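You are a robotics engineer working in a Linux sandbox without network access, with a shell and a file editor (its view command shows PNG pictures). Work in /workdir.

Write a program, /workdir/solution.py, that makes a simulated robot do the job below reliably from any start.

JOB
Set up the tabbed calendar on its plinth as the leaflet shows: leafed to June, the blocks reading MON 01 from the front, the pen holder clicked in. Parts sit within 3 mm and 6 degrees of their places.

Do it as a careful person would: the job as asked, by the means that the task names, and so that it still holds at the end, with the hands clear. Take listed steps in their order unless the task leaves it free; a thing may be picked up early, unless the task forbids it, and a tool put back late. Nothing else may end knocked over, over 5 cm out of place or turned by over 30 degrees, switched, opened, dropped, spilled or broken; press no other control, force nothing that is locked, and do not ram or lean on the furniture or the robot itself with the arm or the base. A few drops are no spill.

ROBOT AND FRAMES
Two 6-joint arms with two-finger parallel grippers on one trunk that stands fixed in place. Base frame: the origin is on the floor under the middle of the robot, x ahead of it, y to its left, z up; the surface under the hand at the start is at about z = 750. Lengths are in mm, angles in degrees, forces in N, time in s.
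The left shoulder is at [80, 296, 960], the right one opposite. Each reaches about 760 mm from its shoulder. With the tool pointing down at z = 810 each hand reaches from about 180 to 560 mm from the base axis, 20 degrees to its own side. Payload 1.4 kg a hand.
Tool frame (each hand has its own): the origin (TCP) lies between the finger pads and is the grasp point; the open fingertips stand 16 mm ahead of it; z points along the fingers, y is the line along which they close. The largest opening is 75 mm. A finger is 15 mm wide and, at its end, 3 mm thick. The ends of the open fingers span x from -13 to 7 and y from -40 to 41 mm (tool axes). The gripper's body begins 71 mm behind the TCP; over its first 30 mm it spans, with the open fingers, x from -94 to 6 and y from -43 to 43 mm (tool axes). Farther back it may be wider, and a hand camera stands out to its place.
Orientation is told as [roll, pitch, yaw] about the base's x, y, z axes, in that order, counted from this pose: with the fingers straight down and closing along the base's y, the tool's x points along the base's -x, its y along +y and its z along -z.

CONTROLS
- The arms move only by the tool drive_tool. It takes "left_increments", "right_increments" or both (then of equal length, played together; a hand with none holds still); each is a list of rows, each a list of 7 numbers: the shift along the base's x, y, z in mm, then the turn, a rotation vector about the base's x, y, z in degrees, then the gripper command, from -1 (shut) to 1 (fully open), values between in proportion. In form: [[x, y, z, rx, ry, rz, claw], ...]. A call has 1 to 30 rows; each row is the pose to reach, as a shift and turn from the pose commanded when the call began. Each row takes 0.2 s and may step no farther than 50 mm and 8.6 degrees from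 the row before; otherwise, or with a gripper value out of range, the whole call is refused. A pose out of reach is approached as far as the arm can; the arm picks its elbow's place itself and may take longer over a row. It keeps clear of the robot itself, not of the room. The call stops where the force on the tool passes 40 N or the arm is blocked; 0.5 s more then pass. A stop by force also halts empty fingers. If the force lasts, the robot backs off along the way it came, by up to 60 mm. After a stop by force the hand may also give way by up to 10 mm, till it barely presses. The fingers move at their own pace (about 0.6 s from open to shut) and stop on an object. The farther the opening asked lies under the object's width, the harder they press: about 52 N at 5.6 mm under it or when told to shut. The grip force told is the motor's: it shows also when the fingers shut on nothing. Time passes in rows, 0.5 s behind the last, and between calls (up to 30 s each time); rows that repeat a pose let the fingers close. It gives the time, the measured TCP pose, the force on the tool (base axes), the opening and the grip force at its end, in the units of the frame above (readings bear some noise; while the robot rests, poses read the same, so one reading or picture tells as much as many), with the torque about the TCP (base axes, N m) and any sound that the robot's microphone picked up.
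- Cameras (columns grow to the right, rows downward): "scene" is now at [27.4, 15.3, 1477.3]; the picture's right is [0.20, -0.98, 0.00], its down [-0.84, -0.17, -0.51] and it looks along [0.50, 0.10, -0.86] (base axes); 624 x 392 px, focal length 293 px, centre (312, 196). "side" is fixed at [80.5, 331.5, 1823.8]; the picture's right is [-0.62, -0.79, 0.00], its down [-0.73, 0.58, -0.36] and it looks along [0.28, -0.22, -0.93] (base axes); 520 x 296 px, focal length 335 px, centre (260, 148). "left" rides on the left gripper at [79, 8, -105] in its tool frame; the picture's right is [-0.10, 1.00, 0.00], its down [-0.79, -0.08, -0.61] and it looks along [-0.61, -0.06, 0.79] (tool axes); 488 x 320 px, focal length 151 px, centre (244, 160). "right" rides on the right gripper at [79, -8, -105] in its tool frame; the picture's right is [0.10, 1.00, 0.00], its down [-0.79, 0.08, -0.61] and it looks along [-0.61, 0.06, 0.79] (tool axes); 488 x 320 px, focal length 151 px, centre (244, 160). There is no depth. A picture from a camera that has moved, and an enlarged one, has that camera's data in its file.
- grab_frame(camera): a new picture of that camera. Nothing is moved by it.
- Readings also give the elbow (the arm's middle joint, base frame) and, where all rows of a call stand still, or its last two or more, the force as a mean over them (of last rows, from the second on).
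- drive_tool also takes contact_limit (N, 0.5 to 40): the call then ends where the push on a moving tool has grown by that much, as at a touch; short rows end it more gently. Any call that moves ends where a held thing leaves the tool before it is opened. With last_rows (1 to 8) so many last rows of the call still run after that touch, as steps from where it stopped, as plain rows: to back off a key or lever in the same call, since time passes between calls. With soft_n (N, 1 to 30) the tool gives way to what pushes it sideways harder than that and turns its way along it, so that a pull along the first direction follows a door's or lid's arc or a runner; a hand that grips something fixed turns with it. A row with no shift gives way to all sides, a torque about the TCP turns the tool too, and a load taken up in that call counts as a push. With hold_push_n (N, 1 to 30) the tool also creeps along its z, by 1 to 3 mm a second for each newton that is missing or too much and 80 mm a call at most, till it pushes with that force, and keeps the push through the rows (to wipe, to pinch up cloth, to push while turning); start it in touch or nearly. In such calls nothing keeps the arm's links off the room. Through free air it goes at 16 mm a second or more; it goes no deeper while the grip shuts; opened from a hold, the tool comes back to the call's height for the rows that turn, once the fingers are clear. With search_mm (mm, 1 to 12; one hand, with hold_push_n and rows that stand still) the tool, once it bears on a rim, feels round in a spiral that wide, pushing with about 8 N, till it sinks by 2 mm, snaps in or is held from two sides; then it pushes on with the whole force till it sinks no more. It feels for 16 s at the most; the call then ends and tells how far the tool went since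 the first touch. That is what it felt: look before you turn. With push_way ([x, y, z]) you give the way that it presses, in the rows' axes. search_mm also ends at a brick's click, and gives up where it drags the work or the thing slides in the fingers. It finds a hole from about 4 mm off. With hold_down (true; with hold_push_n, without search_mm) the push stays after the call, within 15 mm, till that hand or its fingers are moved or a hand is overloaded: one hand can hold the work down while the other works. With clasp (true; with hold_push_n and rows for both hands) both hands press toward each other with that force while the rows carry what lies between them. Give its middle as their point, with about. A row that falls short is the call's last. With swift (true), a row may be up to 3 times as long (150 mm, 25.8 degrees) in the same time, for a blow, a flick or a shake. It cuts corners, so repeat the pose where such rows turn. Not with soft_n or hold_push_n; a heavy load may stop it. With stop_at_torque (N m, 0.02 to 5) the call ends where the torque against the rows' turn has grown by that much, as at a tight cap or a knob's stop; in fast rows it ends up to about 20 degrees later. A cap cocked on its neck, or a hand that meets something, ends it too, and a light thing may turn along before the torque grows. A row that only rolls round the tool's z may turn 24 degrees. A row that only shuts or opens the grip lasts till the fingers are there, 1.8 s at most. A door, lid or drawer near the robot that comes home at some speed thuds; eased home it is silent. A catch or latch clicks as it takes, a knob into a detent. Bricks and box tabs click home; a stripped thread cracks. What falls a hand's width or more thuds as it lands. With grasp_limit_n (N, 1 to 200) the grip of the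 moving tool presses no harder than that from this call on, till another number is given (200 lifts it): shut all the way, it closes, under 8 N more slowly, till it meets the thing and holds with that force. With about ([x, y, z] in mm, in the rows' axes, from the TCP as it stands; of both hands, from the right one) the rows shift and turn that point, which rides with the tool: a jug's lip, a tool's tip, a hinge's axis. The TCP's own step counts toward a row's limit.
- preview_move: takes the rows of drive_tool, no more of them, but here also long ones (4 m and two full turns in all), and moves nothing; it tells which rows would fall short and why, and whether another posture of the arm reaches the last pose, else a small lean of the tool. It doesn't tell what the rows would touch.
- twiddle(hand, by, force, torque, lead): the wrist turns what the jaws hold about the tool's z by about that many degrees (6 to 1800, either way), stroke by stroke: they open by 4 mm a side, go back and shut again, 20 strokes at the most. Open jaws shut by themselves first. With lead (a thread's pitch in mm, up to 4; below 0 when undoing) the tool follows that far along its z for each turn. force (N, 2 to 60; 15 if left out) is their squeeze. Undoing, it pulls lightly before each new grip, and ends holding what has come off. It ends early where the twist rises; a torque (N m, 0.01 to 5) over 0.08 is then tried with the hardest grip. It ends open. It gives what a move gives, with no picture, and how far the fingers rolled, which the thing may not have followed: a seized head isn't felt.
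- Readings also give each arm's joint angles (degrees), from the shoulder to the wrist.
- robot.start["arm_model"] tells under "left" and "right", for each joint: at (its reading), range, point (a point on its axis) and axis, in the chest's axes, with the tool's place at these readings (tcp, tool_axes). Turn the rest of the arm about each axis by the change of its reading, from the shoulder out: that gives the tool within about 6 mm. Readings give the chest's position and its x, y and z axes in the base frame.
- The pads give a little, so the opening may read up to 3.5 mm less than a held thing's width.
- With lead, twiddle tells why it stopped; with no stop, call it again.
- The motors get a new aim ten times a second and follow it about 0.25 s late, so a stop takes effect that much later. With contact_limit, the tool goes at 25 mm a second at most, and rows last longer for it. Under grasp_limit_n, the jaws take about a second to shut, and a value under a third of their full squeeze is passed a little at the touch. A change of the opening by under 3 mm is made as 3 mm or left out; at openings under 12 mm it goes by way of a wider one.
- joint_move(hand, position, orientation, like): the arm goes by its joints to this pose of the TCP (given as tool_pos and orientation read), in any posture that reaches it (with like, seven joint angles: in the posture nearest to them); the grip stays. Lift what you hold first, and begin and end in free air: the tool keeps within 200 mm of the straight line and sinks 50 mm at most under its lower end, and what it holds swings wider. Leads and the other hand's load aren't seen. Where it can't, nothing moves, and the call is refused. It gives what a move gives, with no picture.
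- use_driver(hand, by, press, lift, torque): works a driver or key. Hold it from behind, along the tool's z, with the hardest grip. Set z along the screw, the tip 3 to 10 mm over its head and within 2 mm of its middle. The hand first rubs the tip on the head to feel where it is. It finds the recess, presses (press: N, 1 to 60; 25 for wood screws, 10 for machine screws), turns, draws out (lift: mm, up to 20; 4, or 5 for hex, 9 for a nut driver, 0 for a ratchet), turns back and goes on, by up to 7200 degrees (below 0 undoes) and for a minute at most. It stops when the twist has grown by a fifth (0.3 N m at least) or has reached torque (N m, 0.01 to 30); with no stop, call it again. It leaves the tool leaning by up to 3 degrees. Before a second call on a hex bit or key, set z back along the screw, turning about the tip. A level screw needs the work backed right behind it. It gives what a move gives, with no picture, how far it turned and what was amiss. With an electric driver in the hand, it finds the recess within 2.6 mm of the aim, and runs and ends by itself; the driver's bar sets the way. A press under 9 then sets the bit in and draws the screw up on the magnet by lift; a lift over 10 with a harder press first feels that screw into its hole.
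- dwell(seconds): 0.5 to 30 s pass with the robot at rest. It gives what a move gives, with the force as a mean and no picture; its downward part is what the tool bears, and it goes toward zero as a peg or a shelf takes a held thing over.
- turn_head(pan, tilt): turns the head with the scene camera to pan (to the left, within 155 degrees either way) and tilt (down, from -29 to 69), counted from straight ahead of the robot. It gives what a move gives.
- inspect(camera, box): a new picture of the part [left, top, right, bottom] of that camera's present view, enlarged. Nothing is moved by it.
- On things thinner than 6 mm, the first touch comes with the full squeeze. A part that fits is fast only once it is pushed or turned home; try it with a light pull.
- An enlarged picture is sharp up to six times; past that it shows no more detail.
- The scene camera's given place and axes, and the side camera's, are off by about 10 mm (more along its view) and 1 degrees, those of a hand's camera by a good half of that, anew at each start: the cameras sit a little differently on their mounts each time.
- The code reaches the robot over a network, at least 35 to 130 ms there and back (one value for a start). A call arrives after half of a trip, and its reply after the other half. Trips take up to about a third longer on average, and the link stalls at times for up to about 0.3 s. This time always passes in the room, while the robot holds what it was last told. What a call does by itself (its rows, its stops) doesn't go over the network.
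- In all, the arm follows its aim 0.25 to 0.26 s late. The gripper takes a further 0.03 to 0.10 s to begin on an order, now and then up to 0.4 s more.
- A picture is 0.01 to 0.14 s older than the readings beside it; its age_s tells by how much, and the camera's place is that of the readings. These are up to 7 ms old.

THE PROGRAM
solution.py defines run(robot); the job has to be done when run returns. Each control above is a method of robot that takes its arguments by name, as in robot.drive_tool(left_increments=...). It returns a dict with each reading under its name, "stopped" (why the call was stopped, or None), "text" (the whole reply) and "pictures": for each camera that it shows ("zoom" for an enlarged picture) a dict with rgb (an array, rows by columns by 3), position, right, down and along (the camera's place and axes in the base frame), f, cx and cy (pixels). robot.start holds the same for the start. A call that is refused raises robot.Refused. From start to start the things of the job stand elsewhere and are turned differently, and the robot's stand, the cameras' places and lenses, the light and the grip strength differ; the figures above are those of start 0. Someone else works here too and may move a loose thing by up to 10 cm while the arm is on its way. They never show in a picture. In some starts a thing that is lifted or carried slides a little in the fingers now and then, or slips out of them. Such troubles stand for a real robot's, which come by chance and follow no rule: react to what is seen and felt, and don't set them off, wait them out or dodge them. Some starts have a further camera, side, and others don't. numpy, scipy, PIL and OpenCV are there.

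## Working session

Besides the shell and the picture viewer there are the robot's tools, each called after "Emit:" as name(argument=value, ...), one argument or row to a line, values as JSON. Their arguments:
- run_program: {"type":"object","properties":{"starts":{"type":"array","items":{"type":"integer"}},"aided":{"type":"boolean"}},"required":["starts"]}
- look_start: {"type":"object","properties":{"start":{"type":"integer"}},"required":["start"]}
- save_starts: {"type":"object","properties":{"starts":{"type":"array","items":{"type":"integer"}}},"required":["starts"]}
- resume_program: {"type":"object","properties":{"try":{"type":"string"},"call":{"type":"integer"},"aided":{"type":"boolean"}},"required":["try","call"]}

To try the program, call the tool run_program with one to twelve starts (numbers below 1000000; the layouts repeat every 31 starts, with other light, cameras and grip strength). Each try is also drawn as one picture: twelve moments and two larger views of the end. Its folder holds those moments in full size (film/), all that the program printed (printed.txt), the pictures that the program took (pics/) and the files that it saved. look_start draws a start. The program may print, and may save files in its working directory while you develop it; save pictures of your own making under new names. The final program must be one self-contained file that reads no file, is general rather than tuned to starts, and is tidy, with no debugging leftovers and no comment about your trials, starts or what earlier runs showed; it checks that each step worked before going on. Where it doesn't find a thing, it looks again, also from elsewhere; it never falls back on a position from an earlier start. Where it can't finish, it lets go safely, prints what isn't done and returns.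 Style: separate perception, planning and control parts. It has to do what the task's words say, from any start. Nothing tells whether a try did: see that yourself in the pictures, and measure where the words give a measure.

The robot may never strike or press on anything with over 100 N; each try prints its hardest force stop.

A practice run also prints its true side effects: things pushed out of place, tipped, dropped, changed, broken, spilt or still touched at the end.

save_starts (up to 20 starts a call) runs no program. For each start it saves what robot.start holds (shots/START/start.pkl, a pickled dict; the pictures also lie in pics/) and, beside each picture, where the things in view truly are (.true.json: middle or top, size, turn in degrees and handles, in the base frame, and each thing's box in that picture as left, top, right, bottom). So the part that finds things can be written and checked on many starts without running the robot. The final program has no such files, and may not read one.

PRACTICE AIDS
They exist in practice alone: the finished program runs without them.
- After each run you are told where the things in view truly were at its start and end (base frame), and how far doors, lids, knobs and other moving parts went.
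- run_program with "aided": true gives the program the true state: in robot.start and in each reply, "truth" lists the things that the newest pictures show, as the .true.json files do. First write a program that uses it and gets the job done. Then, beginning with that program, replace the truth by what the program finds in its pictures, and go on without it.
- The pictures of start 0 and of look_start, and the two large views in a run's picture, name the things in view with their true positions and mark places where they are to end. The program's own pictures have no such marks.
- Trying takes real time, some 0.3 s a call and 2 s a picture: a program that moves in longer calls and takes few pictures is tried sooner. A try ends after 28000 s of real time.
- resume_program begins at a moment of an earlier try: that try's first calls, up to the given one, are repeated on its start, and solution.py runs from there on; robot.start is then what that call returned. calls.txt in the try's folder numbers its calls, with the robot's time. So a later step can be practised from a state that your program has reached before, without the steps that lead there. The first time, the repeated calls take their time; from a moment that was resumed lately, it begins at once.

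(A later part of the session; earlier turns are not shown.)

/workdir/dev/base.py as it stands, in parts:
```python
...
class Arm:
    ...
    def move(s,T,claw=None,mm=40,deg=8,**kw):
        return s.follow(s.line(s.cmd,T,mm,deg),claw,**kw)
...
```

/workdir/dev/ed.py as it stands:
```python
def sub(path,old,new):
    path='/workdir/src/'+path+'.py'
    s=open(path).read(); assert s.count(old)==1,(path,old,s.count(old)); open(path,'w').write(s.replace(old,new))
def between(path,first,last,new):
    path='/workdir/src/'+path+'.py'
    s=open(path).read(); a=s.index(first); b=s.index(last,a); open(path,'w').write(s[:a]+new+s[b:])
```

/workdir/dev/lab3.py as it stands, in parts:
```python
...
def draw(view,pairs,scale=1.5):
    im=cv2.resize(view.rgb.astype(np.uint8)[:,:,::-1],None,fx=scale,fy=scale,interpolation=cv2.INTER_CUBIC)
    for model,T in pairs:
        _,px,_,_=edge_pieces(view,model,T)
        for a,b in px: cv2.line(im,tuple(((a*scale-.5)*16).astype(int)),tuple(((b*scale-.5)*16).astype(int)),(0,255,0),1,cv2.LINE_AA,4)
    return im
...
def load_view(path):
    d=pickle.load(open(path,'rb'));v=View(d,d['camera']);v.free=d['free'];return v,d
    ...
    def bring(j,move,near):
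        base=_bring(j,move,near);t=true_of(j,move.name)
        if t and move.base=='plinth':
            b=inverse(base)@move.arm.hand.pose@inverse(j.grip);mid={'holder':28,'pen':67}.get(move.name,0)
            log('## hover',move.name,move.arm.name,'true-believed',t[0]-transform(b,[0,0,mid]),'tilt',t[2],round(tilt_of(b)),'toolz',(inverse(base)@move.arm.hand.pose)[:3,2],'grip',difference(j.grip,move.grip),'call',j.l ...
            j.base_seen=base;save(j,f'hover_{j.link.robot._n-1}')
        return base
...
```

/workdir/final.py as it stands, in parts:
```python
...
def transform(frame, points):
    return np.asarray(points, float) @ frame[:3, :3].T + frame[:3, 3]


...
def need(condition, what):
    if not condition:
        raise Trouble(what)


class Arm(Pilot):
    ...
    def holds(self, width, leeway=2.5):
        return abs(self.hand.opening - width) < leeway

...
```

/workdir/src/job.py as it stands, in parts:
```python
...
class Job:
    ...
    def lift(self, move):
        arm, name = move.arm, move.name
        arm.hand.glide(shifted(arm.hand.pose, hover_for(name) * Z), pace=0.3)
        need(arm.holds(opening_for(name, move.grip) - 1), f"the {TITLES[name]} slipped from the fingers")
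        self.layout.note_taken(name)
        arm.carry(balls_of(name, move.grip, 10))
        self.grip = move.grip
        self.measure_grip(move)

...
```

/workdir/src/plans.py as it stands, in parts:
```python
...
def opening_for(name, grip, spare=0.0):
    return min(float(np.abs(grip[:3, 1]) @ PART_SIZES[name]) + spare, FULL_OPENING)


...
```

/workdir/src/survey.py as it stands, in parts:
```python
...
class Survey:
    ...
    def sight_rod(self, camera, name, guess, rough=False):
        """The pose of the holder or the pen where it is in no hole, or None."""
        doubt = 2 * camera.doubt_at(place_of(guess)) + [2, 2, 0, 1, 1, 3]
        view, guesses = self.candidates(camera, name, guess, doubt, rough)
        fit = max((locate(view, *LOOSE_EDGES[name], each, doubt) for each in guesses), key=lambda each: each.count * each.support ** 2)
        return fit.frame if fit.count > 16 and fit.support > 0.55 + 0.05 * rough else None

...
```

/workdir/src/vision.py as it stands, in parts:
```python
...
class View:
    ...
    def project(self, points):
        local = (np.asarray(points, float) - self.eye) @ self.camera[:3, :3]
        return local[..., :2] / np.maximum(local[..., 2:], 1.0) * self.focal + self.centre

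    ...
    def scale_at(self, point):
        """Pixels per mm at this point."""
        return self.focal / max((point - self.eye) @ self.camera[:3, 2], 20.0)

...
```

```bash
cd /workdir && ./tr 070_start45 22 32; grep -B3 "TROUBLE" runs/070_start45/log.txt | cut -c1-120;  grep -E "hover|touched" runs/06[89]_start47/log.txt runs/062*/log.txt | grep -E "holder|touched" | sed -E 's/runs.0//; s/.log.txt:##//; s/ +/ /g; s/true-believed//; s/tilt.*//' | paste - - | cut -c1-150; ./tr 069_start47 43 54
```

```text
22 674.4 r 1 grasp/open_to [252.4, -479.3, 1014.4] [2.4, 2.8, -5.8] w 31.1 0.1 F [2.3, -1.0, 0.8] 
23 678.3 r 16 grasp/go [504.5, -119.6, 827.7] [-9.9, 41.8, -100.6] w 31.1 0.2 F [-3.8, 0.0, 2.5] 
25 679.8 r 2 close_in/glide [500.2, -119.8, 800.0] [-11.1, 43.4, -101.8] w 31.1 0.0 F [0.6, -0.1, 2.6] 
 settled True [0.1 0.1 1. 0.2 -0.2 -0. ]
26 681.0 r 2 close_in/glide [501.4, -118.9, 781.6] [-11.3, 43.8, -101.9] w 31.1 0.7 F [-0.1, -0.5, 1.2] 
27 681.8 r 1 settle/settle [501.8, -118.8, 781.2] [-11.2, 43.8, -102.4] w 31.1 0.4 F [2.0, -0.9, 5.8] 
28 682.6 r 1 settle/settle [501.8, -118.7, 780.9] [-11.1, 43.8, -102.2] w 31.1 1.5 F [-2.5, -0.4, 7.0] 
 settled False [-1.3 -1.1 -4.8 -0.2 -0.1 0.4]
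29 683.4 r 1 press/press [501.9, -119.6, 780.6] [-11.0, 43.6, -102.1] w 31.1 0.8 F [-5.0, 1.3, 9.7] 
 pressed [-0. -0. -1.5] off goal [1.4 0.2 7.4 0. 0.1 -0.3] true [81.9 32.4 3. ] (-101.0, 94)
30 684.5 r 1 grasp/open_to [502.3, -118.8, 783.5] [-10.9, 45.3, -101.7] w 14.1 54.4 F [-0.4, -0.9, 7.9] 
31 685.9 r 4 lift/glide [501.3, -118.7, 822.7] [-10.3, 45.3, -101.0] w 14.1 54.2 F [0.0, 0.3, -2.5] 
## at holder [217. -20.  -6.] err [0.  2.4 0.7] tilt 93 94
## move holder r grip -50 tool 43 to pad 0
 [28] <genexpr>_holder 0.62 37 [-1.9 -0.9 -3.3 -1.4 -2.5  0.3] sp [0.2 0.2 0.5]
## TROUBLE seat_holder the pen holder slipped from the fingers call 31 t 685.9 [35.9, 14.1]
--
## move holder r grip -50 tool 42 to pad 0
 [37] <genexpr>_holder 0.54 33 [-3.2 -1.5 -2.5  1.8  1.4 -1.2] sp [0.1 0.1 0.7]
 [38] <genexpr>_holder 0.45 35 [-5.2 -7.2  5.   3.1  0.7  1.5] sp [0.1 0.1 0.8]
## TROUBLE seat_holder the pen holder is not where it was call 48 t 703.8 [35.9, 31.1]
68_start47 hover holder right  [-1.8 -1.5 -2.8] 	68_start47 touched  [-0.2 -1.5 -0.4] shift [ 1. -2. 3.3] call 71
68_start47 hover holder right  [-1.3 -1.1 -1.2] 	68_start47 touched  [-1.2 -0.4 0.6] shift [ 0.3 -0.3 1.3] call 105
69_start47 hover holder right  [-2.1 -2.4 -3. ] 	69_start47 touched  [-1.7 -2.7 0.1] shift [ 0.8 -1.6 2.7] call 46
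69_start47 hover holder right  [-2.7 -2.6 -4.8] 	69_start47 touched  [-2.7 -1.1 -0.3] shift [ 1.2 -1. 5. ] call 79
62_start32 hover holder right  [-2.4 -1.9 -1.6] 	62_start32 touched  [-1.5 -2.4 -0.8] shift [ 0.3 -1. 1.7] call 332
62_start32 hover holder right  [-0.7 0.5 -3.1] 	62_start32 touched  [-2. -0.1 -1.4] shift [ 0.3 -0.4 2.5] call 357
62_start33 hover holder right  [-0.9 1.1 -1.6] 	62_start33 touched  [ 0.5 0.3 -0. ] shift [-0.7 0.7 1.4] call 344
62_start34 hover holder right  [ 1.3 -0.4 -2. ] 	62_start34 touched  [ 1.3 -1.4 -1.4] shift [-1.2 0.6 1.1] call 365
62_start35 hover holder right  [ 1.8 -0.5 0.2] 	62_start35 touched  [ 1.6 -0.7 -0.6] shift [-0.2 0.2 0.4] call 332
62_start37 hover holder right  [ 1.2 1.6 -0.8] 	62_start37 touched  [ 2.2 0.7 -0.5] shift [-1.1 0.7 1. ] call 307
62_start38 hover holder right  [ 3.4 1.7 -2.3] 	62_start38 touched  [ 2.6 -0.8 0.7] shift [-2.7 1.4 2.4] call 333
62_start39 hover holder right  [ 2.3 0.7 -0.4] 	62_start39 touched  [ 0.2 -0.2 -1.2] shift [-0.1 0.2 0.4] call 321
62_start40 hover holder right  [ 0.3 0.5 -0.6] 	62_start40 touched  [ 0.2 -0.3 -0.5] shift [ 0.2 -0.7 1.1] call 314
62_start42 hover holder right  [ 0.2 -1.3 -3.6] 	62_start42 touched  [ 1.5 -2.4 -1. ] shift [ 0.8 -1.6 3. ] call 361
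62_start44 hover holder right  [-3.2 -1.5 3.3] 	62_start44 touched  [-1.4 0.4 -0.8] shift [ 1.6 -1.6 -3.3] call 314
43 561.2 r 1 settle/settle [383.5, -43.7, 807.7] [-11.2, -3.0, 133.2] w 17.4 56.9 F [-1.1, -1.5, -0.9] 
44 561.9 r 1 settle/settle [383.7, -43.5, 807.9] [-11.2, -2.9, 133.5] w 17.4 56.7 F [0.5, 0.0, -0.2] 
 settled True [-0.5 0.2 0.9 -0.1 0. 0. ]
45 563.6 r 5 press/press [382.9, -44.1, 803.8] [-11.1, -2.7, 133.5] w 17.4 56.4 F [-3.6, -1.8, 9.7] 
 pressed [-0. -0. -1.5] off goal [-0.3 -0.9 7. -0.1 -0.1 -0. ] true [-8. 3.2 38. ] (-173.0, 16)
46 564.4 r 1 touch_plinth/glide [380.8, -46.6, 805.9] [-10.0, -2.9, 133.4] w 17.4 57.3 F [-2.0, -1.4, -2.3] 
47 565.1 r 1 plug_in/glide [378.2, -50.7, 808.3] [-11.2, -2.8, 133.4] w 17.4 57.3 F [3.5, 4.0, -1.1] 
 settled True [-0.6 -0.5 0.6 -0. 0.1 0.1]
48 566.5 r 4 press/press [375.9, -51.4, 803.2] [-11.1, -2.9, 133.5] w 17.4 57.7 F [-0.8, -0.6, 4.1] 
 pressed [-0. -0. -1.5] off goal [-1.9 -0.2 2.3 0. 0.1 -0. ] true [-1.1 -3.9 38. ] (-173.0, 16)
49 568.1 r 5 press/press [370.0, -61.7, 803.5] [-11.3, -2.4, 133.0] w 17.4 56.4 F [2.7, 3.5, 4.5] 
 pressed [-2.1 -2.1 -1.5] off goal [0.5 -2. 3.3 -0.2 -0.4 -0.5] true [6.8 -10.1 38. ] (-173.0, 16)
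50 569.5 r 4 press/press [372.9, -54.7, 809.8] [4.0, -1.9, 132.7] w 17.4 57.1 F [-1.7, -2.2, 3.6] 
 pressed [-1.1 -1.1 -3. ] off goal [-3.5 -1.9 4.2 -0.3 0.1 -0.2] true [2.9 -6. 38. ] (-174.0, 2)
51 570.6 r 3 press/press [373.2, -53.7, 809.5] [3.8, -2.0, 133.0] w 17.4 57.3 F [0.4, 0.1, 14.1] 
 pressed [-0. -0. -7.] off goal [-0.2 0.5 9.5 -0.1 -0. 0.1] true [2.9 -6. 38. ] (-174.0, 2)
52 571.4 r 1 lift_off/relax [373.7, -54.4, 810.5] [3.7, -1.8, 132.8] w 17.4 56.9 F [-1.2, -0.6, 0.2] 
53 572.5 r 2 lift_off/glide [373.0, -55.6, 834.2] [4.1, -1.8, 132.8] w 17.4 56.8 F [-2.3, -1.5, -2.1] 
```

```bash
cd /workdir && cat > /tmp/e.py <<'E'
from ed import *
sub('job','need(arm.holds(opening_for(name, move.grip) - 1), f','need(arm.holds(opening_for(name, move.grip) - 2, 3.5), f')
E
./py /tmp/e.py; grep -A4 "## move holder" runs/070_start45/log.txt | grep -E '^ \[' | cut -c1-100; cat > /tmp/v.py <<'E'
from lab3 import *
ims=[];M=LOOSE_EDGES['holder'][0]
for r,n in (('070_start45',28),('070_start45',37),('070_start45',38)):
    v,d=load_view(f'runs/{r}/view_{n:03d}.pkl');mid=transform(d['frame'],[0,0,28]);c=v.project(mid);s=v.scale_at(mid)*42
    print(d['doubt'],v.scale_at(mid))
    im=draw(v,[(M,d['frame'])],2);ims.append(cv2.resize(cv2.getRectSubPix(im,(int(4*s),int(4*s)),tuple(2*c)),(400,400)))
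cv2.imwrite('/tmp/a.png',np.hstack(ims))
E
./py /tmp/v.py
```

```text
 [28] <genexpr>_holder 0.62 37 [-1.9 -0.9 -3.3 -1.4 -2.5  0.3] sp [0.2 0.2 0.5]
 [31] sight_large_plinth 0.66 52 [ 0.1  0.  -0.1 -0.   0.   0. ] sp [0.2 0.1 0.2]
 [32] sight_large_rack 0.97 49 [ 0.1  0.  -0.1 -0.  -0.  -0. ] sp [0.2 0.1 0.3]
 [37] <genexpr>_holder 0.54 33 [-3.2 -1.5 -2.5  1.8  1.4 -1.2] sp [0.1 0.1 0.7]
 [38] <genexpr>_holder 0.45 35 [-5.2 -7.2  5.   3.1  0.7  1.5] sp [0.1 0.1 0.8]
 [41] sight_large_plinth 0.66 52 [-0.   0.  -0.1 -0.   0.   0. ] sp [0.2 0.1 0.2]
 [47] <genexpr>_holder 0.59 37 [-2.  -1.  -3.5 -1.3  0.1  0.9] sp [0.2 0.2 0.5]
 [48] measure_grip 0.63 17 [-0.2 -0.2 -3.9 -0.1 -0.1  0.1] sp [0.3 0.2 0.6]
 [49] measure_grip 0.71 20 [-0.1 -0.7  0.2 -0.   0.   0. ] sp [0.3 0.2 0.8]
 [56] <genexpr>_holder 0.74 61 [-2.3  0.6 -2.8 -0.4 -0.   0.5] sp [0.1 0.2 0.5]
 [57] measure_grip 0.91 26 [ 0.2 -0.1 -1.6 -0.1  0.4  0. ] sp [0.2 0.2 0.4]
 [58] measure_grip 0.97 30 [ 0.1  0.  -0.1 -0.   0.   0. ] sp [0.2 0.1 0.4]
 [59] sight_plinth_past_holder 0.91 79 [-3.8  0.5 -2.6  0.   0.2  0.2] sp [0.3 0.1 0.6]
[10.8 10.7  8.6  3.1  3.1  5.1] 3.117635111841859
[10.8 10.7  8.6  3.1  3.1  5.1] 3.094213046071527
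[10.7 10.8  8.6  3.1  3.1  5.1] 3.128702740542119
```

View /tmp/a.png

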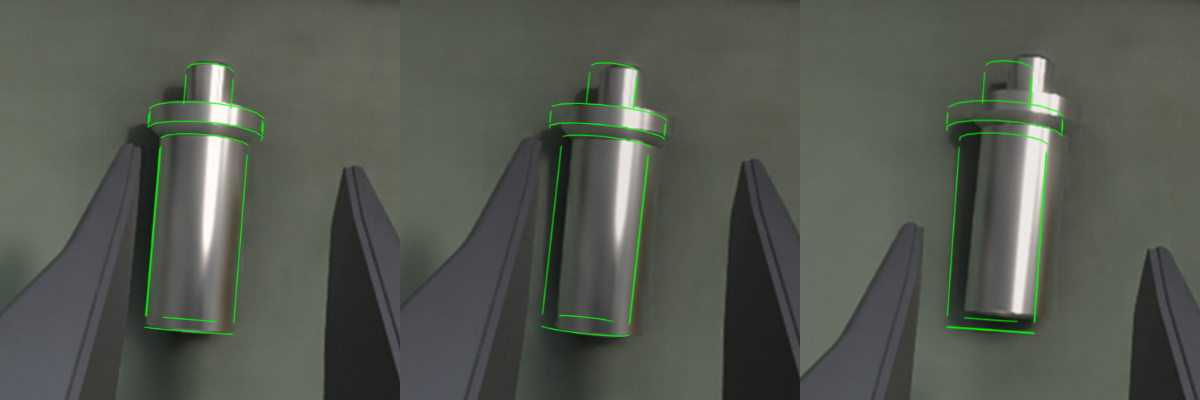

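```bash
cd /workdir && cat > /tmp/e.py <<'E'
from ed import *
sub('survey','fit.support > 0.55 + 0.05 * rough','fit.support > 0.45 + 0.15 * rough')
E
./py /tmp/e.py; ./rs; rm -rf runs/0[0-5]*/pics runs/06[0-9]*/pics; cp -r src backup/src_0830
```

```text
(no output)
```

Emit:
run_program(
  starts=[48,49,50,62,64,66,67,74,75,77],
  aided=true,
)

```text
start 48: the program ran to its end; ended at 539 s after 439 calls; force stops 0; side effects: none; picture: runs/071_start48/film.png
truly, at the start (base frame, mm): calendar plinth middle [459.0, -53.0, 764.0], turned -91.0 degrees; date cube middle [457.0, -253.0, 770.0], turned -93.0 degrees; tabbed calendar middle [430.0, 285.0, 794.0], turned -91.0 degrees; weekday block middle [374.0, -340.0, 770.0], turned -171.0 degrees; date cube middle [287.0, -205.0, 770.0], turned -82.0 degrees; desk pen middle [527.0, -347.0, 827.0], turned -91.0 degrees; pen holder middle [528.0, -289.0, 807.0], turned -91.0 degrees; desk pad middle [431.0, -15.0, 752.0], turned -91.0 degrees; back board middle [419.0, 285.0, 792.0], turned to -0.0 degrees (shut 0.0, open 28.0); tabbed january leaf middle [439.0, 283.0, 798.0], turned to -0.0 degrees (shut 0.0, open 329.0); tabbed march leaf middle [439.0, 283.0, 798.0], turned to -0.0 degrees (shut 0.0, open 329.0); tabbed may leaf middle [440.0, 283.0, 797.0], turned to -0.0 degrees (shut 0.0, open 329.0); tabbed july leaf middle [440.0, 283.0, 797.0], turned to -0.0 degrees (shut 0.0, open 329.0); tabbed september leaf middle [440.0, 283.0, 796.0], turned to -0.0 degrees (shut 0.0, open 329.0); tabbed november leaf middle [441.0, 283.0, 796.0], turned to -0.0 degrees (shut 0.0, open 329.0); tabbed february leaf middle [439.0, 286.0, 798.0], turned to -0.0 degrees (shut 0.0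, open 329.0)
truly, at the end (base frame, mm): calendar plinth middle [458.0, -53.0, 764.0], turned -91.0 degrees; date cube middle [396.0, -29.0, 782.0], turned -91.0 degrees; tabbed calendar middle [471.0, -35.0, 855.0], turned -91.0 degrees; weekday block middle [397.0, 28.0, 782.0], turned -91.0 degrees; date cube middle [396.0, -70.0, 782.0], turned -90.0 degrees; desk pen middle [402.0, -187.0, 846.0], turned 0.0 degrees; pen holder middle [403.0, -186.0, 791.0], turned 89.0 degrees; pen middle [440.0, -660.0, 755.0], turned -10.0 degrees; memo block middle [446.0, 285.0, 773.0], turned -97.0 degrees; pen middle [400.0, -705.0, 755.0], turned 5.0 degrees; highlighter middle [420.0, -755.0, 759.0], turned -4.0 degrees; drilled block middle [526.0, -317.0, 772.0], turned -91.0 degrees
truly, parts that move: back board turns from 0 (shut) to 28 (open) degrees: -0 at the start, -0 to 28 on the way, 28 at the end; tabbed january leaf turns from 0 (shut) to 329 (open) degrees: -0 at the start, -0 to 329.7 on the way, 329.2 at the end; tabbed march leaf turns from 0 (shut) to 329 (open) degrees: -0 at the start, -0 to 329.5 on the way, 329.2 at the end; tabbed may leaf turns from 0 (shut) to 329 (open) degrees: -0 at the start, -0 to 329.3 on the way, 329.2 at the end; tabbed july leaf turns from 0 (shut) to 329 (open) degrees: -0 at the start, -0 to -0 on the way, -0 at the end; tabbed september leaf turns from 0 (shut) to 329 (open) degrees: -0 at the start, -0 to -0 on the way, -0 at the end; tabbed november leaf turns from 0 (shut) to 329 (open) degrees: -0 at the start, -0 to -0 on the way, -0 at the end; tabbed february leaf turns from 0 (shut) to 329 (open) degrees: -0 at the start, -0 to 329.7 on the way, 329.2 at the end
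Trouble: the pen holder did not sink into its hole.
The calendar is set up.

start 49: the program ran to its end; ended at 487 s after 395 calls; force stops 0; side effects: none; picture: runs/071_start49/film.png
truly, at the start (base frame, mm): calendar plinth middle [466.0, -38.0, 764.0], turned -90.0 degrees; date cube middle [306.0, 8.0, 770.0], turned -103.0 degrees; tabbed calendar middle [433.0, 300.0, 794.0], turned -90.0 degrees; weekday block middle [368.0, -310.0, 770.0], turned -82.0 degrees; date cube middle [439.0, -388.0, 770.0], turned 40.0 degrees; desk pen middle [537.0, -330.0, 827.0], turned -90.0 degrees; pen holder middle [538.0, -272.0, 807.0], turned -90.0 degrees; desk pad middle [438.0, 0.0, 752.0], turned -90.0 degrees; back board middle [422.0, 300.0, 792.0], turned to -0.0 degrees (shut 0.0, open 28.0); tabbed january leaf middle [442.0, 298.0, 798.0], turned to -0.0 degrees (shut 0.0, open 329.0); tabbed march leaf middle [443.0, 298.0, 798.0], turned to -0.0 degrees (shut 0.0, open 329.0); tabbed may leaf middle [443.0, 298.0, 797.0], turned to -0.0 degrees (shut 0.0, open 329.0); tabbed july leaf middle [443.0, 298.0, 797.0], turned to -0.0 degrees (shut 0.0, open 329.0); tabbed september leaf middle [444.0, 298.0, 796.0], turned to -0.0 degrees (shut 0.0, open 329.0); tabbed november leaf middle [444.0, 298.0, 796.0], turned to -0.0 degrees (shut 0.0, open 329.0); tabbed february leaf middle [442.0, 302.0, 798.0], turned to -0.0 degrees (shut 0.0, open 329.0)
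truly, at the end (base frame, mm): calendar plinth middle [466.0, -37.0, 764.0], turned -90.0 degrees; date cube middle [403.0, -15.0, 782.0], turned -90.0 degrees; tabbed calendar middle [478.0, -19.0, 855.0], turned -91.0 degrees; weekday block middle [403.0, 43.0, 782.0], turned -90.0 degrees; date cube middle [403.0, -56.0, 782.0], turned -89.0 degrees; desk pen middle [412.0, -173.0, 846.0], turned -1.0 degrees; pen holder middle [412.0, -172.0, 791.0], turned 91.0 degrees; pen middle [440.0, -660.0, 755.0], turned -10.0 degrees; memo block middle [461.0, 299.0, 773.0], turned -91.0 degrees; pen middle [400.0, -705.0, 755.0], turned 5.0 degrees; highlighter middle [420.0, -755.0, 759.0], turned -4.0 degrees; drilled block middle [536.0, -302.0, 772.0], turned -92.0 degrees
truly, parts that move: back board turns from 0 (shut) to 28 (open) degrees: -0 at the start, -0 to 28 on the way, 28 at the end; tabbed january leaf turns from 0 (shut) to 329 (open) degrees: -0 at the start, -0 to 329.7 on the way, 329.2 at the end; tabbed march leaf turns from 0 (shut) to 329 (open) degrees: -0 at the start, -0 to 329.4 on the way, 329.2 at the end; tabbed may leaf turns from 0 (shut) to 329 (open) degrees: -0 at the start, -0 to 329.2 on the way, 329.2 at the end; tabbed july leaf turns from 0 (shut) to 329 (open) degrees: -0 at the start, -0 to -0 on the way, -0 at the end; tabbed september leaf turns from 0 (shut) to 329 (open) degrees: -0 at the start, -0 to -0 on the way, -0 at the end; tabbed november leaf turns from 0 (shut) to 329 (open) degrees: -0 at the start, -0 to -0 on the way, -0 at the end; tabbed february leaf turns from 0 (shut) to 329 (open) degrees: -0 at the start, -0 to 329.7 on the way, 329.2 at the end
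The calendar is set up.

start 50: the program ran to its end; ended at 660 s after 505 calls; force stops 0; side effects: none; picture: runs/071_start50/film.png
truly, at the start (base frame, mm): calendar plinth middle [516.0, -88.0, 764.0], turned -90.0 degrees; date cube middle [324.0, -149.0, 769.0], turned 18.0 degrees; tabbed calendar middle [483.0, 250.0, 794.0], turned -90.0 degrees; weekday block middle [446.0, -369.0, 770.0], turned 1.0 degrees; date cube middle [484.0, -498.0, 768.0], turned 23.0 degrees; desk pen middle [587.0, -380.0, 827.0], turned -90.0 degrees; pen holder middle [588.0, -322.0, 807.0], turned -90.0 degrees; desk pad middle [488.0, -50.0, 752.0], turned -90.0 degrees; back board middle [472.0, 250.0, 792.0], turned to -0.0 degrees (shut 0.0, open 28.0); tabbed january leaf middle [492.0, 248.0, 798.0], turned to -0.0 degrees (shut 0.0, open 329.0); tabbed march leaf middle [493.0, 248.0, 798.0], turned to -0.0 degrees (shut 0.0, open 329.0); tabbed may leaf middle [493.0, 248.0, 797.0], turned to -0.0 degrees (shut 0.0, open 329.0); tabbed july leaf middle [493.0, 248.0, 797.0], turned to -0.0 degrees (shut 0.0, open 329.0); tabbed september leaf middle [494.0, 248.0, 796.0], turned to -0.0 degrees (shut 0.0, open 329.0); tabbed february leaf middle [492.0, 252.0, 798.0], turned to -0.0 degrees (shut 0.0, open 329.0); tabbed november leaf middle [494.0, 248.0, 796.0], turned to -0.0 degrees (shut 0.0, open 329.0)
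truly, at the end (base frame, mm): calendar plinth middle [515.0, -87.0, 764.0], turned -90.0 degrees; date cube middle [453.0, -65.0, 782.0], turned 6.0 degrees; tabbed calendar middle [526.0, -71.0, 855.0], turned -90.0 degrees; weekday block middle [453.0, -8.0, 782.0], turned -90.0 degrees; date cube middle [454.0, -106.0, 782.0], turned -90.0 degrees; desk pen middle [462.0, -224.0, 846.0], turned -120.0 degrees; pen holder middle [462.0, -222.0, 791.0], turned 0.0 degrees; pen middle [490.0, -710.0, 755.0], turned -10.0 degrees; memo block middle [512.0, 250.0, 773.0], turned -91.0 degrees; pen middle [450.0, -755.0, 755.0], turned 5.0 degrees; drilled block middle [588.0, -350.0, 772.0], turned -90.0 degrees
truly, parts that move: back board turns from 0 (shut) to 28 (open) degrees: -0 at the start, -0 to 28 on the way, 27.9 at the end; tabbed january leaf turns from 0 (shut) to 329 (open) degrees: -0 at the start, -0 to 329.8 on the way, 329.3 at the end; tabbed march leaf turns from 0 (shut) to 329 (open) degrees: -0 at the start, -0 to 329.3 on the way, 329.3 at the end; tabbed may leaf turns from 0 (shut) to 329 (open) degrees: -0 at the start, -0 to 329.3 on the way, 329.3 at the end; tabbed july leaf turns from 0 (shut) to 329 (open) degrees: -0 at the start, -0 to -0 on the way, -0 at the end; tabbed september leaf turns from 0 (shut) to 329 (open) degrees: -0 at the start, -0 to -0 on the way, -0 at the end; tabbed february leaf turns from 0 (shut) to 329 (open) degrees: -0 at the start, -0 to 329.5 on the way, 329.3 at the end; tabbed november leaf turns from 0 (shut) to 329 (open) degrees: -0 at the start, -0 to -0 on the way, -0 at the end
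Trouble: the white cube is out of reach.
Trouble: the white cube is out of reach.
Trouble: the white cube is out of reach.
Trouble: the white cube is out of reach.
Trouble: the white cube is out of reach.
Trouble: the white cube is out of reach.
Trouble: the white cube is out of reach.
Trouble: the white cube is out of reach.
Not done: seating the white cube.

start 62: the program ran to its end; ended at 521 s after 435 calls; force stops 0; side effects: none; picture: runs/071_start62/film.png
truly, at the start (base frame, mm): calendar plinth middle [469.0, 116.0, 764.0], turned -90.0 degrees; date cube middle [420.0, -233.0, 770.0], turned 65.0 degrees; tabbed calendar middle [438.0, 453.0, 794.0], turned -90.0 degrees; weekday block middle [387.0, -141.0, 770.0], turned -3.0 degrees; date cube middle [323.0, -6.0, 770.0], turned -24.0 degrees; desk pen middle [540.0, -177.0, 827.0], turned -90.0 degrees; pen holder middle [541.0, -119.0, 807.0], turned -90.0 degrees; desk pad middle [441.0, 153.0, 752.0], turned -90.0 degrees; pen middle [440.0, -510.0, 755.0], turned -10.0 degrees; pen middle [400.0, -555.0, 755.0], turned 5.0 degrees; back board middle [426.0, 453.0, 792.0], turned to -0.0 degrees (shut 0.0, open 28.0); tabbed january leaf middle [447.0, 451.0, 798.0], turned to -0.0 degrees (shut 0.0, open 329.0); tabbed march leaf middle [447.0, 451.0, 798.0], turned to -0.0 degrees (shut 0.0, open 329.0); tabbed may leaf middle [447.0, 451.0, 797.0], turned to -0.0 degrees (shut 0.0, open 329.0); tabbed july leaf middle [448.0, 451.0, 797.0], turned to -0.0 degrees (shut 0.0, open 329.0); tabbed september leaf middle [448.0, 451.0, 796.0], turned to -0.0 degrees (shut 0.0, open 329.0)
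truly, at the end (base frame, mm): calendar plinth middle [468.0, 116.0, 764.0], turned -90.0 degrees; date cube middle [406.0, 138.0, 782.0], turned -90.0 degrees; tabbed calendar middle [481.0, 133.0, 855.0], turned -90.0 degrees; weekday block middle [406.0, 196.0, 782.0], turned -90.0 degrees; date cube middle [406.0, 97.0, 782.0], turned -90.0 degrees; desk pen middle [415.0, -18.0, 846.0], turned -95.0 degrees; pen holder middle [415.0, -19.0, 791.0], turned -59.0 degrees; pen middle [400.0, -555.0, 755.0], turned 5.0 degrees; memo block middle [467.0, 453.0, 773.0], turned -90.0 degrees; pen middle [440.0, -510.0, 755.0], turned -10.0 degrees; highlighter middle [420.0, -605.0, 759.0], turned -4.0 degrees; pad of post slips middle [370.0, -750.0, 754.0], turned -86.0 degrees; sticky notes middle [590.0, -580.0, 755.0], turned -78.0 degrees; tabbed june leaf middle [480.0, 135.0, 865.0], turned to -0.0 degrees (shut 0.0, open 329.0); tabbed august leaf middle [481.0, 135.0, 865.0], turned to -0.0 degrees (shut 0.0, open 329.0); tabbed october leaf middle [481.0, 135.0, 865.0], turned to -0.0 degrees (shut 0.0, open 329.0)
truly, parts that move: back board turns from 0 (shut) to 28 (open) degrees: -0 at the start, -0 to 27.6 on the way, 27.6 at the end; tabbed january leaf turns from 0 (shut) to 329 (open) degrees: -0 at the start, -0 to 330.3 on the way, 329.5 at the end; tabbed march leaf turns from 0 (shut) to 329 (open) degrees: -0 at the start, -0 to 330.1 on the way, 329.5 at the end; tabbed may leaf turns from 0 (shut) to 329 (open) degrees: -0 at the start, -0 to 329.7 on the way, 329.6 at the end; tabbed july leaf turns from 0 (shut) to 329 (open) degrees: -0 at the start, -0 to -0 on the way, -0 at the end; tabbed september leaf turns from 0 (shut) to 329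 (open) degrees: -0 at the start, -0 to -0 on the way, -0 at the end; tabbed february leaf turns from 0 (shut) to 329 (open) degrees: -0 at the start, -0 to 330.3 on the way, 329.5 at the end; tabbed april leaf turns from 0 (shut) to 329 (open) degrees: -0 at the start, -0 to 330.1 on the way, 329.6 at the end
Trouble: the white cube slipped from the right hand.
The calendar is set up.

start 64: the program ran to its end; ended at 684 s after 492 calls; force stops 0; side effects: none; picture: runs/071_start64/film.png
truly, at the start (base frame, mm): calendar plinth middle [470.0, -62.0, 764.0], turned 98.0 degrees; date cube middle [318.0, -32.0, 770.0], turned -13.0 degrees; tabbed calendar middle [426.0, 247.0, 794.0], turned -90.0 degrees; weekday block middle [365.0, -364.0, 770.0], turned -82.0 degrees; date cube middle [289.0, -281.0, 770.0], turned 43.0 degrees; desk pen middle [534.0, -383.0, 827.0], turned -90.0 degrees; pen holder middle [535.0, -325.0, 807.0], turned -90.0 degrees; back board middle [415.0, 246.0, 792.0], turned to -0.0 degrees (shut 0.0, open 28.0); tabbed january leaf middle [435.0, 245.0, 798.0], turned to -0.0 degrees (shut 0.0, open 329.0); tabbed march leaf middle [435.0, 245.0, 798.0], turned to -0.0 degrees (shut 0.0, open 329.0); tabbed may leaf middle [436.0, 245.0, 797.0], turned to -0.0 degrees (shut 0.0, open 329.0); tabbed july leaf middle [436.0, 245.0, 797.0], turned to -0.0 degrees (shut 0.0, open 329.0); tabbed september leaf middle [436.0, 245.0, 796.0], turned to -0.0 degrees (shut 0.0, open 329.0); tabbed february leaf middle [435.0, 249.0, 798.0], turned to -0.0 degrees (shut 0.0, open 329.0); tabbed november leaf middle [437.0, 245.0, 796.0], turned to -0.0 degrees (shut 0.0, open 329.0); tabbed april leaf middle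 [435.0, 249.0, 798.0], turned to -0.0 degrees (shut 0.0, open 329.0)
truly, at the end (base frame, mm): calendar plinth middle [461.0, -87.0, 764.0], turned -90.0 degrees; date cube middle [399.0, -64.0, 782.0], turned -90.0 degrees; tabbed calendar middle [471.0, -70.0, 855.0], turned -90.0 degrees; weekday block middle [398.0, -7.0, 782.0], turned -90.0 degrees; date cube middle [398.0, -105.0, 782.0], turned -90.0 degrees; desk pen middle [409.0, -222.0, 846.0], turned -58.0 degrees; pen holder middle [408.0, -222.0, 791.0], turned 91.0 degrees; memo block middle [438.0, 248.0, 773.0], turned -96.0 degrees; pen middle [440.0, -710.0, 755.0], turned -10.0 degrees; drilled block middle [534.0, -353.0, 772.0], turned -89.0 degrees; pen middle [400.0, -755.0, 755.0], turned 5.0 degrees; highlighter middle [420.0, -805.0, 759.0], turned -4.0 degrees
truly, parts that move: back board turns from 0 (shut) to 28 (open) degrees: -0 at the start, -0 to 28 on the way, 28 at the end; tabbed january leaf turns from 0 (shut) to 329 (open) degrees: -0 at the start, -0 to 329.4 on the way, 329.2 at the end; tabbed march leaf turns from 0 (shut) to 329 (open) degrees: -0 at the start, -0 to 329.2 on the way, 329.2 at the end; tabbed may leaf turns from 0 (shut) to 329 (open) degrees: -0 at the start, -0 to 329.2 on the way, 329.2 at the end; tabbed july leaf turns from 0 (shut) to 329 (open) degrees: -0 at the start, -0 to -0 on the way, -0 at the end; tabbed september leaf turns from 0 (shut) to 329 (open) degrees: -0 at the start, -0 to -0 on the way, -0 at the end; tabbed february leaf turns from 0 (shut) to 329 (open) degrees: -0 at the start, -0 to 329.4 on the way, 329.2 at the end; tabbed november leaf turns from 0 (shut) to 329 (open) degrees: -0 at the start, -0 to -0 on the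 way, -0 at the end
Trouble: the pen holder did not sink into its hole.
The calendar is set up.

start 66: the program ran to its end; ended at 502 s after 414 calls; force stops 0; side effects: none; picture: runs/071_start66/film.png
truly, at the start (base frame, mm): calendar plinth middle [464.0, -58.0, 764.0], turned -89.0 degrees; date cube middle [351.0, -436.0, 770.0], turned -138.0 degrees; tabbed calendar middle [427.0, 279.0, 794.0], turned -89.0 degrees; weekday block middle [403.0, -339.0, 770.0], turned -92.0 degrees; date cube middle [293.0, -216.0, 770.0], turned -32.0 degrees; desk pen middle [539.0, -350.0, 827.0], turned -89.0 degrees; pen holder middle [539.0, -292.0, 807.0], turned -89.0 degrees; desk pad middle [435.0, -21.0, 752.0], turned -89.0 degrees; back board middle [415.0, 279.0, 792.0], turned to -0.0 degrees (shut 0.0, open 28.0); tabbed january leaf middle [436.0, 277.0, 798.0], turned to -0.0 degrees (shut 0.0, open 329.0); tabbed march leaf middle [436.0, 277.0, 798.0], turned to -0.0 degrees (shut 0.0, open 329.0); tabbed may leaf middle [436.0, 277.0, 797.0], turned to -0.0 degrees (shut 0.0, open 329.0); tabbed july leaf middle [437.0, 277.0, 797.0], turned to -0.0 degrees (shut 0.0, open 329.0); tabbed september leaf middle [437.0, 277.0, 796.0], turned to -0.0 degrees (shut 0.0, open 329.0); tabbed november leaf middle [437.0, 277.0, 796.0], turned to -0.0 degrees (shut 0.0, open 329.0); tabbed february leaf middle [435.0, 281.0, 798.0], turned to -0.0 degrees (shut 0.0, open 329.0)
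truly, at the end (base frame, mm): calendar plinth middle [464.0, -58.0, 764.0], turned -89.0 degrees; date cube middle [401.0, -36.0, 782.0], turned -89.0 degrees; tabbed calendar middle [476.0, -39.0, 855.0], turned -90.0 degrees; weekday block middle [400.0, 21.0, 782.0], turned -90.0 degrees; date cube middle [402.0, -77.0, 782.0], turned -89.0 degrees; desk pen middle [413.0, -195.0, 846.0], turned -2.0 degrees; pen holder middle [413.0, -193.0, 791.0], turned 91.0 degrees; pen middle [440.0, -660.0, 755.0], turned -10.0 degrees; memo block middle [449.0, 280.0, 773.0], turned -92.0 degrees; pen middle [400.0, -705.0, 755.0], turned 5.0 degrees; highlighter middle [420.0, -755.0, 759.0], turned -4.0 degrees; drilled block middle [538.0, -320.0, 772.0], turned -91.0 degrees
truly, parts that move: back board turns from 0 (shut) to 28 (open) degrees: -0 at the start, -0 to 28 on the way, 28 at the end; tabbed january leaf turns from 0 (shut) to 329 (open) degrees: -0 at the start, -0 to 329.4 on the way, 329.2 at the end; tabbed march leaf turns from 0 (shut) to 329 (open) degrees: -0 at the start, -0 to 329.4 on the way, 329.2 at the end; tabbed may leaf turns from 0 (shut) to 329 (open) degrees: -0 at the start, -0 to 329.2 on the way, 329.2 at the end; tabbed july leaf turns from 0 (shut) to 329 (open) degrees: -0 at the start, -0 to -0 on the way, -0 at the end; tabbed september leaf turns from 0 (shut) to 329 (open) degrees: -0 at the start, -0 to -0 on the way, -0 at the end; tabbed november leaf turns from 0 (shut) to 329 (open) degrees: -0 at the start, -0 to -0 on the way, -0 at the end; tabbed february leaf turns from 0 (shut) to 329 (open) degrees: -0 at the start, -0 to 329.4 on the way, 329.2 at the end
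The calendar is set up.

start 67: the program ran to its end; ended at 505 s after 416 calls; force stops 0; side effects: none; picture: runs/071_start67/film.png
truly, at the start (base frame, mm): calendar plinth middle [462.0, 94.0, 764.0], turned -90.0 degrees; date cube middle [609.0, -228.0, 768.0], turned 103.0 degrees; tabbed calendar middle [431.0, 432.0, 794.0], turned -90.0 degrees; weekday block middle [363.0, -178.0, 770.0], turned -82.0 degrees; date cube middle [390.0, -264.0, 770.0], turned -168.0 degrees; desk pen middle [532.0, -199.0, 827.0], turned -90.0 degrees; pen holder middle [533.0, -141.0, 807.0], turned -90.0 degrees; pen middle [400.0, -555.0, 755.0], turned 5.0 degrees; pen middle [440.0, -510.0, 755.0], turned -10.0 degrees; desk pad middle [435.0, 132.0, 752.0], turned -90.0 degrees; highlighter middle [420.0, -605.0, 759.0], turned -4.0 degrees; back board middle [420.0, 432.0, 792.0], turned to -0.0 degrees (shut 0.0, open 28.0); tabbed january leaf middle [440.0, 430.0, 798.0], turned to -0.0 degrees (shut 0.0, open 329.0); tabbed march leaf middle [441.0, 430.0, 798.0], turned to -0.0 degrees (shut 0.0, open 329.0); tabbed may leaf middle [441.0, 430.0, 797.0], turned to -0.0 degrees (shut 0.0, open 329.0); tabbed july leaf middle [441.0, 430.0, 797.0], turned to -0.0 degrees (shut 0.0, open 329.0)
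truly, at the end (base frame, mm): calendar plinth middle [462.0, 94.0, 764.0], turned -90.0 degrees; date cube middle [400.0, 117.0, 782.0], turned -91.0 degrees; tabbed calendar middle [473.0, 111.0, 855.0], turned -91.0 degrees; weekday block middle [400.0, 174.0, 782.0], turned -90.0 degrees; date cube middle [400.0, 76.0, 782.0], turned -90.0 degrees; desk pen middle [408.0, -39.0, 846.0], turned -61.0 degrees; pen holder middle [409.0, -40.0, 791.0], turned -78.0 degrees; pen middle [400.0, -555.0, 755.0], turned 5.0 degrees; memo block middle [460.0, 431.0, 773.0], turned -91.0 degrees; pen middle [440.0, -510.0, 755.0], turned -10.0 degrees; highlighter middle [420.0, -605.0, 759.0], turned -4.0 degrees; pad of post slips middle [370.0, -750.0, 754.0], turned -86.0 degrees; sticky notes middle [590.0, -580.0, 755.0], turned -78.0 degrees
truly, parts that move: back board turns from 0 (shut) to 28 (open) degrees: -0 at the start, -0 to 28 on the way, 28 at the end; tabbed january leaf turns from 0 (shut) to 329 (open) degrees: -0 at the start, -0 to 330.2 on the way, 329.2 at the end; tabbed march leaf turns from 0 (shut) to 329 (open) degrees: -0 at the start, -0 to 329.5 on the way, 329.2 at the end; tabbed may leaf turns from 0 (shut) to 329 (open) degrees: -0 at the start, -0 to 329.2 on the way, 329.2 at the end; tabbed july leaf turns from 0 (shut) to 329 (open) degrees: -0 at the start, -0 to -0 on the way, -0 at the end; tabbed february leaf turns from 0 (shut) to 329 (open) degrees: -0 at the start, -0 to 329.8 on the way, 329.2 at the end; tabbed april leaf turns from 0 (shut) to 329 (open) degrees: -0 at the start, -0 to 329.3 on the way, 329.2 at the end; tabbed june leaf turns from 0 (shut) to 329 (open) degrees: -0 at the start, -0 to -0 on the way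, -0 at the end
The calendar is set up.

start 74: the program ran to its end; ended at 638 s after 498 calls; force stops 0; side effects: none; picture: runs/071_start74/film.png
truly, at the start (base frame, mm): calendar plinth middle [409.0, 61.0, 764.0], turned 80.0 degrees; date cube middle [542.0, -315.0, 769.0], turned 128.0 degrees; tabbed calendar middle [377.0, 339.0, 794.0], turned -91.0 degrees; weekday block middle [306.0, -270.0, 770.0], turned -83.0 degrees; date cube middle [252.0, -299.0, 770.0], turned -155.0 degrees; desk pen middle [475.0, -292.0, 827.0], turned -90.0 degrees; pen holder middle [476.0, -234.0, 807.0], turned -91.0 degrees; desk pad middle [379.0, 39.0, 752.0], turned -91.0 degrees; tabbed january leaf middle [386.0, 337.0, 798.0], turned to -0.0 degrees (shut 0.0, open 329.0); tabbed march leaf middle [386.0, 337.0, 798.0], turned to -0.0 degrees (shut 0.0, open 329.0); tabbed may leaf middle [386.0, 337.0, 797.0], turned to -0.0 degrees (shut 0.0, open 329.0); back board middle [366.0, 339.0, 792.0], turned to -0.0 degrees (shut 0.0, open 28.0); tabbed july leaf middle [387.0, 337.0, 797.0], turned to -0.0 degrees (shut 0.0, open 329.0); tabbed september leaf middle [387.0, 337.0, 796.0], turned to -0.0 degrees (shut 0.0, open 329.0); tabbed november leaf middle [387.0, 337.0, 796.0], turned to -0.0 degrees (shut 0.0, open 329.0); tabbed february leaf middle [386.0, 341.0, 798.0], turned to -0.0 degrees (shut 0.0, open 329.0)
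truly, at the end (base frame, mm): calendar plinth middle [404.0, 2.0, 764.0], turned -90.0 degrees; date cube middle [342.0, 24.0, 782.0], turned -90.0 degrees; tabbed calendar middle [415.0, 19.0, 855.0], turned -90.0 degrees; weekday block middle [341.0, 82.0, 782.0], turned -90.0 degrees; date cube middle [342.0, -17.0, 782.0], turned -90.0 degrees; desk pen middle [351.0, -131.0, 846.0], turned 151.0 degrees; pen holder middle [352.0, -133.0, 791.0], turned -59.0 degrees; memo block middle [389.0, 340.0, 773.0], turned -96.0 degrees; pen middle [390.0, -610.0, 755.0], turned -10.0 degrees; pen middle [350.0, -655.0, 755.0], turned 5.0 degrees; highlighter middle [370.0, -705.0, 759.0], turned -4.0 degrees; drilled block middle [473.0, -263.0, 772.0], turned -90.0 degrees; sticky notes middle [540.0, -680.0, 755.0], turned -78.0 degrees; pad of post slips middle [320.0, -850.0, 754.0], turned -86.0 degrees
truly, parts that move: tabbed january leaf turns from 0 (shut) to 329 (open) degrees: -0 at the start, -0 to 329.4 on the way, 329.2 at the end; tabbed march leaf turns from 0 (shut) to 329 (open) degrees: -0 at the start, -0 to 329.4 on the way, 329.2 at the end; tabbed may leaf turns from 0 (shut) to 329 (open) degrees: -0 at the start, -0 to 329.2 on the way, 329.2 at the end; back board turns from 0 (shut) to 28 (open) degrees: -0 at the start, -0 to 28 on the way, 28 at the end; tabbed july leaf turns from 0 (shut) to 329 (open) degrees: -0 at the start, -0 to -0 on the way, -0 at the end; tabbed september leaf turns from 0 (shut) to 329 (open) degrees: -0 at the start, -0 to -0 on the way, -0 at the end; tabbed november leaf turns from 0 (shut) to 329 (open) degrees: -0 at the start, -0 to -0 on the way, -0 at the end; tabbed february leaf turns from 0 (shut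) to 329 (open) degrees: -0 at the start, -0 to 329.4 on the way, 329.2 at the end
The calendar is set up.

start 75: the program ran to its end; ended at 447 s after 378 calls; force stops 0; side effects: none; picture: runs/071_start75/film.png
truly, at the start (base frame, mm): calendar plinth middle [416.0, -88.0, 764.0], turned -90.0 degrees; date cube middle [418.0, -419.0, 770.0], turned 125.0 degrees; tabbed calendar middle [383.0, 250.0, 794.0], turned -90.0 degrees; weekday block middle [350.0, -368.0, 770.0], turned -169.0 degrees; date cube middle [479.0, -478.0, 770.0], turned 167.0 degrees; desk pen middle [487.0, -380.0, 827.0], turned -90.0 degrees; pen holder middle [488.0, -322.0, 807.0], turned -90.0 degrees; desk pad middle [388.0, -50.0, 752.0], turned -90.0 degrees; back board middle [372.0, 250.0, 792.0], turned to -0.0 degrees (shut 0.0, open 28.0); tabbed january leaf middle [392.0, 248.0, 798.0], turned to -0.0 degrees (shut 0.0, open 329.0); tabbed march leaf middle [392.0, 248.0, 798.0], turned to -0.0 degrees (shut 0.0, open 329.0); tabbed may leaf middle [393.0, 248.0, 797.0], turned to -0.0 degrees (shut 0.0, open 329.0); tabbed july leaf middle [393.0, 248.0, 797.0], turned to -0.0 degrees (shut 0.0, open 329.0); tabbed september leaf middle [393.0, 248.0, 796.0], turned to -0.0 degrees (shut 0.0, open 329.0); tabbed november leaf middle [394.0, 248.0, 796.0], turned to -0.0 degrees (shut 0.0, open 329.0); tabbed february leaf middle [392.0, 252.0, 798.0], turned to -0.0 degrees (shut 0.0, open 329.0)
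truly, at the end (base frame, mm): calendar plinth middle [416.0, -87.0, 764.0], turned -90.0 degrees; date cube middle [353.0, -64.0, 782.0], turned -90.0 degrees; tabbed calendar middle [427.0, -70.0, 855.0], turned -91.0 degrees; weekday block middle [353.0, -7.0, 782.0], turned -90.0 degrees; date cube middle [354.0, -105.0, 782.0], turned -90.0 degrees; desk pen middle [362.0, -220.0, 846.0], turned -59.0 degrees; pen holder middle [363.0, -222.0, 791.0], turned 143.0 degrees; drilled block middle [486.0, -350.0, 772.0], turned -91.0 degrees; pen middle [390.0, -710.0, 755.0], turned -10.0 degrees; memo block middle [398.0, 251.0, 773.0], turned -96.0 degrees; pen middle [350.0, -755.0, 755.0], turned 5.0 degrees; highlighter middle [370.0, -805.0, 759.0], turned -4.0 degrees
truly, parts that move: back board turns from 0 (shut) to 28 (open) degrees: -0 at the start, -0 to 28 on the way, 28 at the end; tabbed january leaf turns from 0 (shut) to 329 (open) degrees: -0 at the start, -0 to 330 on the way, 329.2 at the end; tabbed march leaf turns from 0 (shut) to 329 (open) degrees: -0 at the start, -0 to 329.9 on the way, 329.2 at the end; tabbed may leaf turns from 0 (shut) to 329 (open) degrees: -0 at the start, -0 to 329.2 on the way, 329.2 at the end; tabbed july leaf turns from 0 (shut) to 329 (open) degrees: -0 at the start, -0 to -0 on the way, -0 at the end; tabbed september leaf turns from 0 (shut) to 329 (open) degrees: -0 at the start, -0 to -0 on the way, -0 at the end; tabbed november leaf turns from 0 (shut) to 329 (open) degrees: -0 at the start, -0 to -0 on the way, -0 at the end; tabbed february leaf turns from 0 (shut) to 329 (open) degrees: -0 at the start, -0 to 330 on the way, 329.2 at the end
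The calendar is set up.

start 77: the program ran to its end; ended at 535 s after 437 calls; force stops 0; side effects: none; picture: runs/071_start77/film.png
truly, at the start (base frame, mm): calendar plinth middle [443.0, -32.0, 764.0], turned -108.0 degrees; date cube middle [348.0, -393.0, 770.0], turned 172.0 degrees; tabbed calendar middle [426.0, 301.0, 794.0], turned -90.0 degrees; weekday block middle [363.0, -309.0, 770.0], turned -82.0 degrees; date cube middle [447.0, -275.0, 770.0], turned 163.0 degrees; desk pen middle [532.0, -328.0, 827.0], turned -90.0 degrees; pen holder middle [533.0, -270.0, 807.0], turned -90.0 degrees; desk pad middle [432.0, 2.0, 752.0], turned -90.0 degrees; pen middle [440.0, -660.0, 755.0], turned -10.0 degrees; back board middle [415.0, 301.0, 792.0], turned to -0.0 degrees (shut 0.0, open 28.0); pen middle [400.0, -705.0, 755.0], turned 5.0 degrees; tabbed january leaf middle [435.0, 300.0, 798.0], turned to -0.0 degrees (shut 0.0, open 329.0); tabbed march leaf middle [435.0, 300.0, 798.0], turned to -0.0 degrees (shut 0.0, open 329.0); tabbed may leaf middle [436.0, 300.0, 797.0], turned to -0.0 degrees (shut 0.0, open 329.0); tabbed july leaf middle [436.0, 300.0, 797.0], turned to -0.0 degrees (shut 0.0, open 329.0); tabbed september leaf middle [436.0, 300.0, 796.0], turned to -0.0 degrees (shut 0.0, open 329.0)
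truly, at the end (base frame, mm): calendar plinth middle [457.0, -37.0, 764.0], turned -90.0 degrees; date cube middle [395.0, -15.0, 782.0], turned -90.0 degrees; tabbed calendar middle [469.0, -20.0, 855.0], turned -91.0 degrees; weekday block middle [395.0, 43.0, 782.0], turned -90.0 degrees; date cube middle [395.0, -55.0, 782.0], turned -90.0 degrees; desk pen middle [404.0, -170.0, 846.0], turned -3.0 degrees; pen holder middle [404.0, -172.0, 791.0], turned 90.0 degrees; memo block middle [455.0, 302.0, 773.0], turned -90.0 degrees; pen middle [440.0, -660.0, 755.0], turned -10.0 degrees; pen middle [400.0, -705.0, 755.0], turned 5.0 degrees; highlighter middle [420.0, -755.0, 759.0], turned -4.0 degrees; drilled block middle [530.0, -299.0, 772.0], turned -88.0 degrees
truly, parts that move: back board turns from 0 (shut) to 28 (open) degrees: -0 at the start, -0 to 28 on the way, 28 at the end; tabbed january leaf turns from 0 (shut) to 329 (open) degrees: -0 at the start, -0 to 329.4 on the way, 329.2 at the end; tabbed march leaf turns from 0 (shut) to 329 (open) degrees: -0 at the start, -0 to 329.4 on the way, 329.2 at the end; tabbed may leaf turns from 0 (shut) to 329 (open) degrees: -0 at the start, -0 to 329.2 on the way, 329.2 at the end; tabbed july leaf turns from 0 (shut) to 329 (open) degrees: -0 at the start, -0 to -0 on the way, -0 at the end; tabbed september leaf turns from 0 (shut) to 329 (open) degrees: -0 at the start, -0 to -0 on the way, -0 at the end; tabbed february leaf turns from 0 (shut) to 329 (open) degrees: -0 at the start, -0 to 329.4 on the way, 329.2 at the end; tabbed april leaf turns from 0 (shut) to 329 (open) degrees: -0 at the start, -0 to 329.4 on the way, 329.2 at the end
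Trouble: the white cube is not where it was.
The calendar is set up.
```

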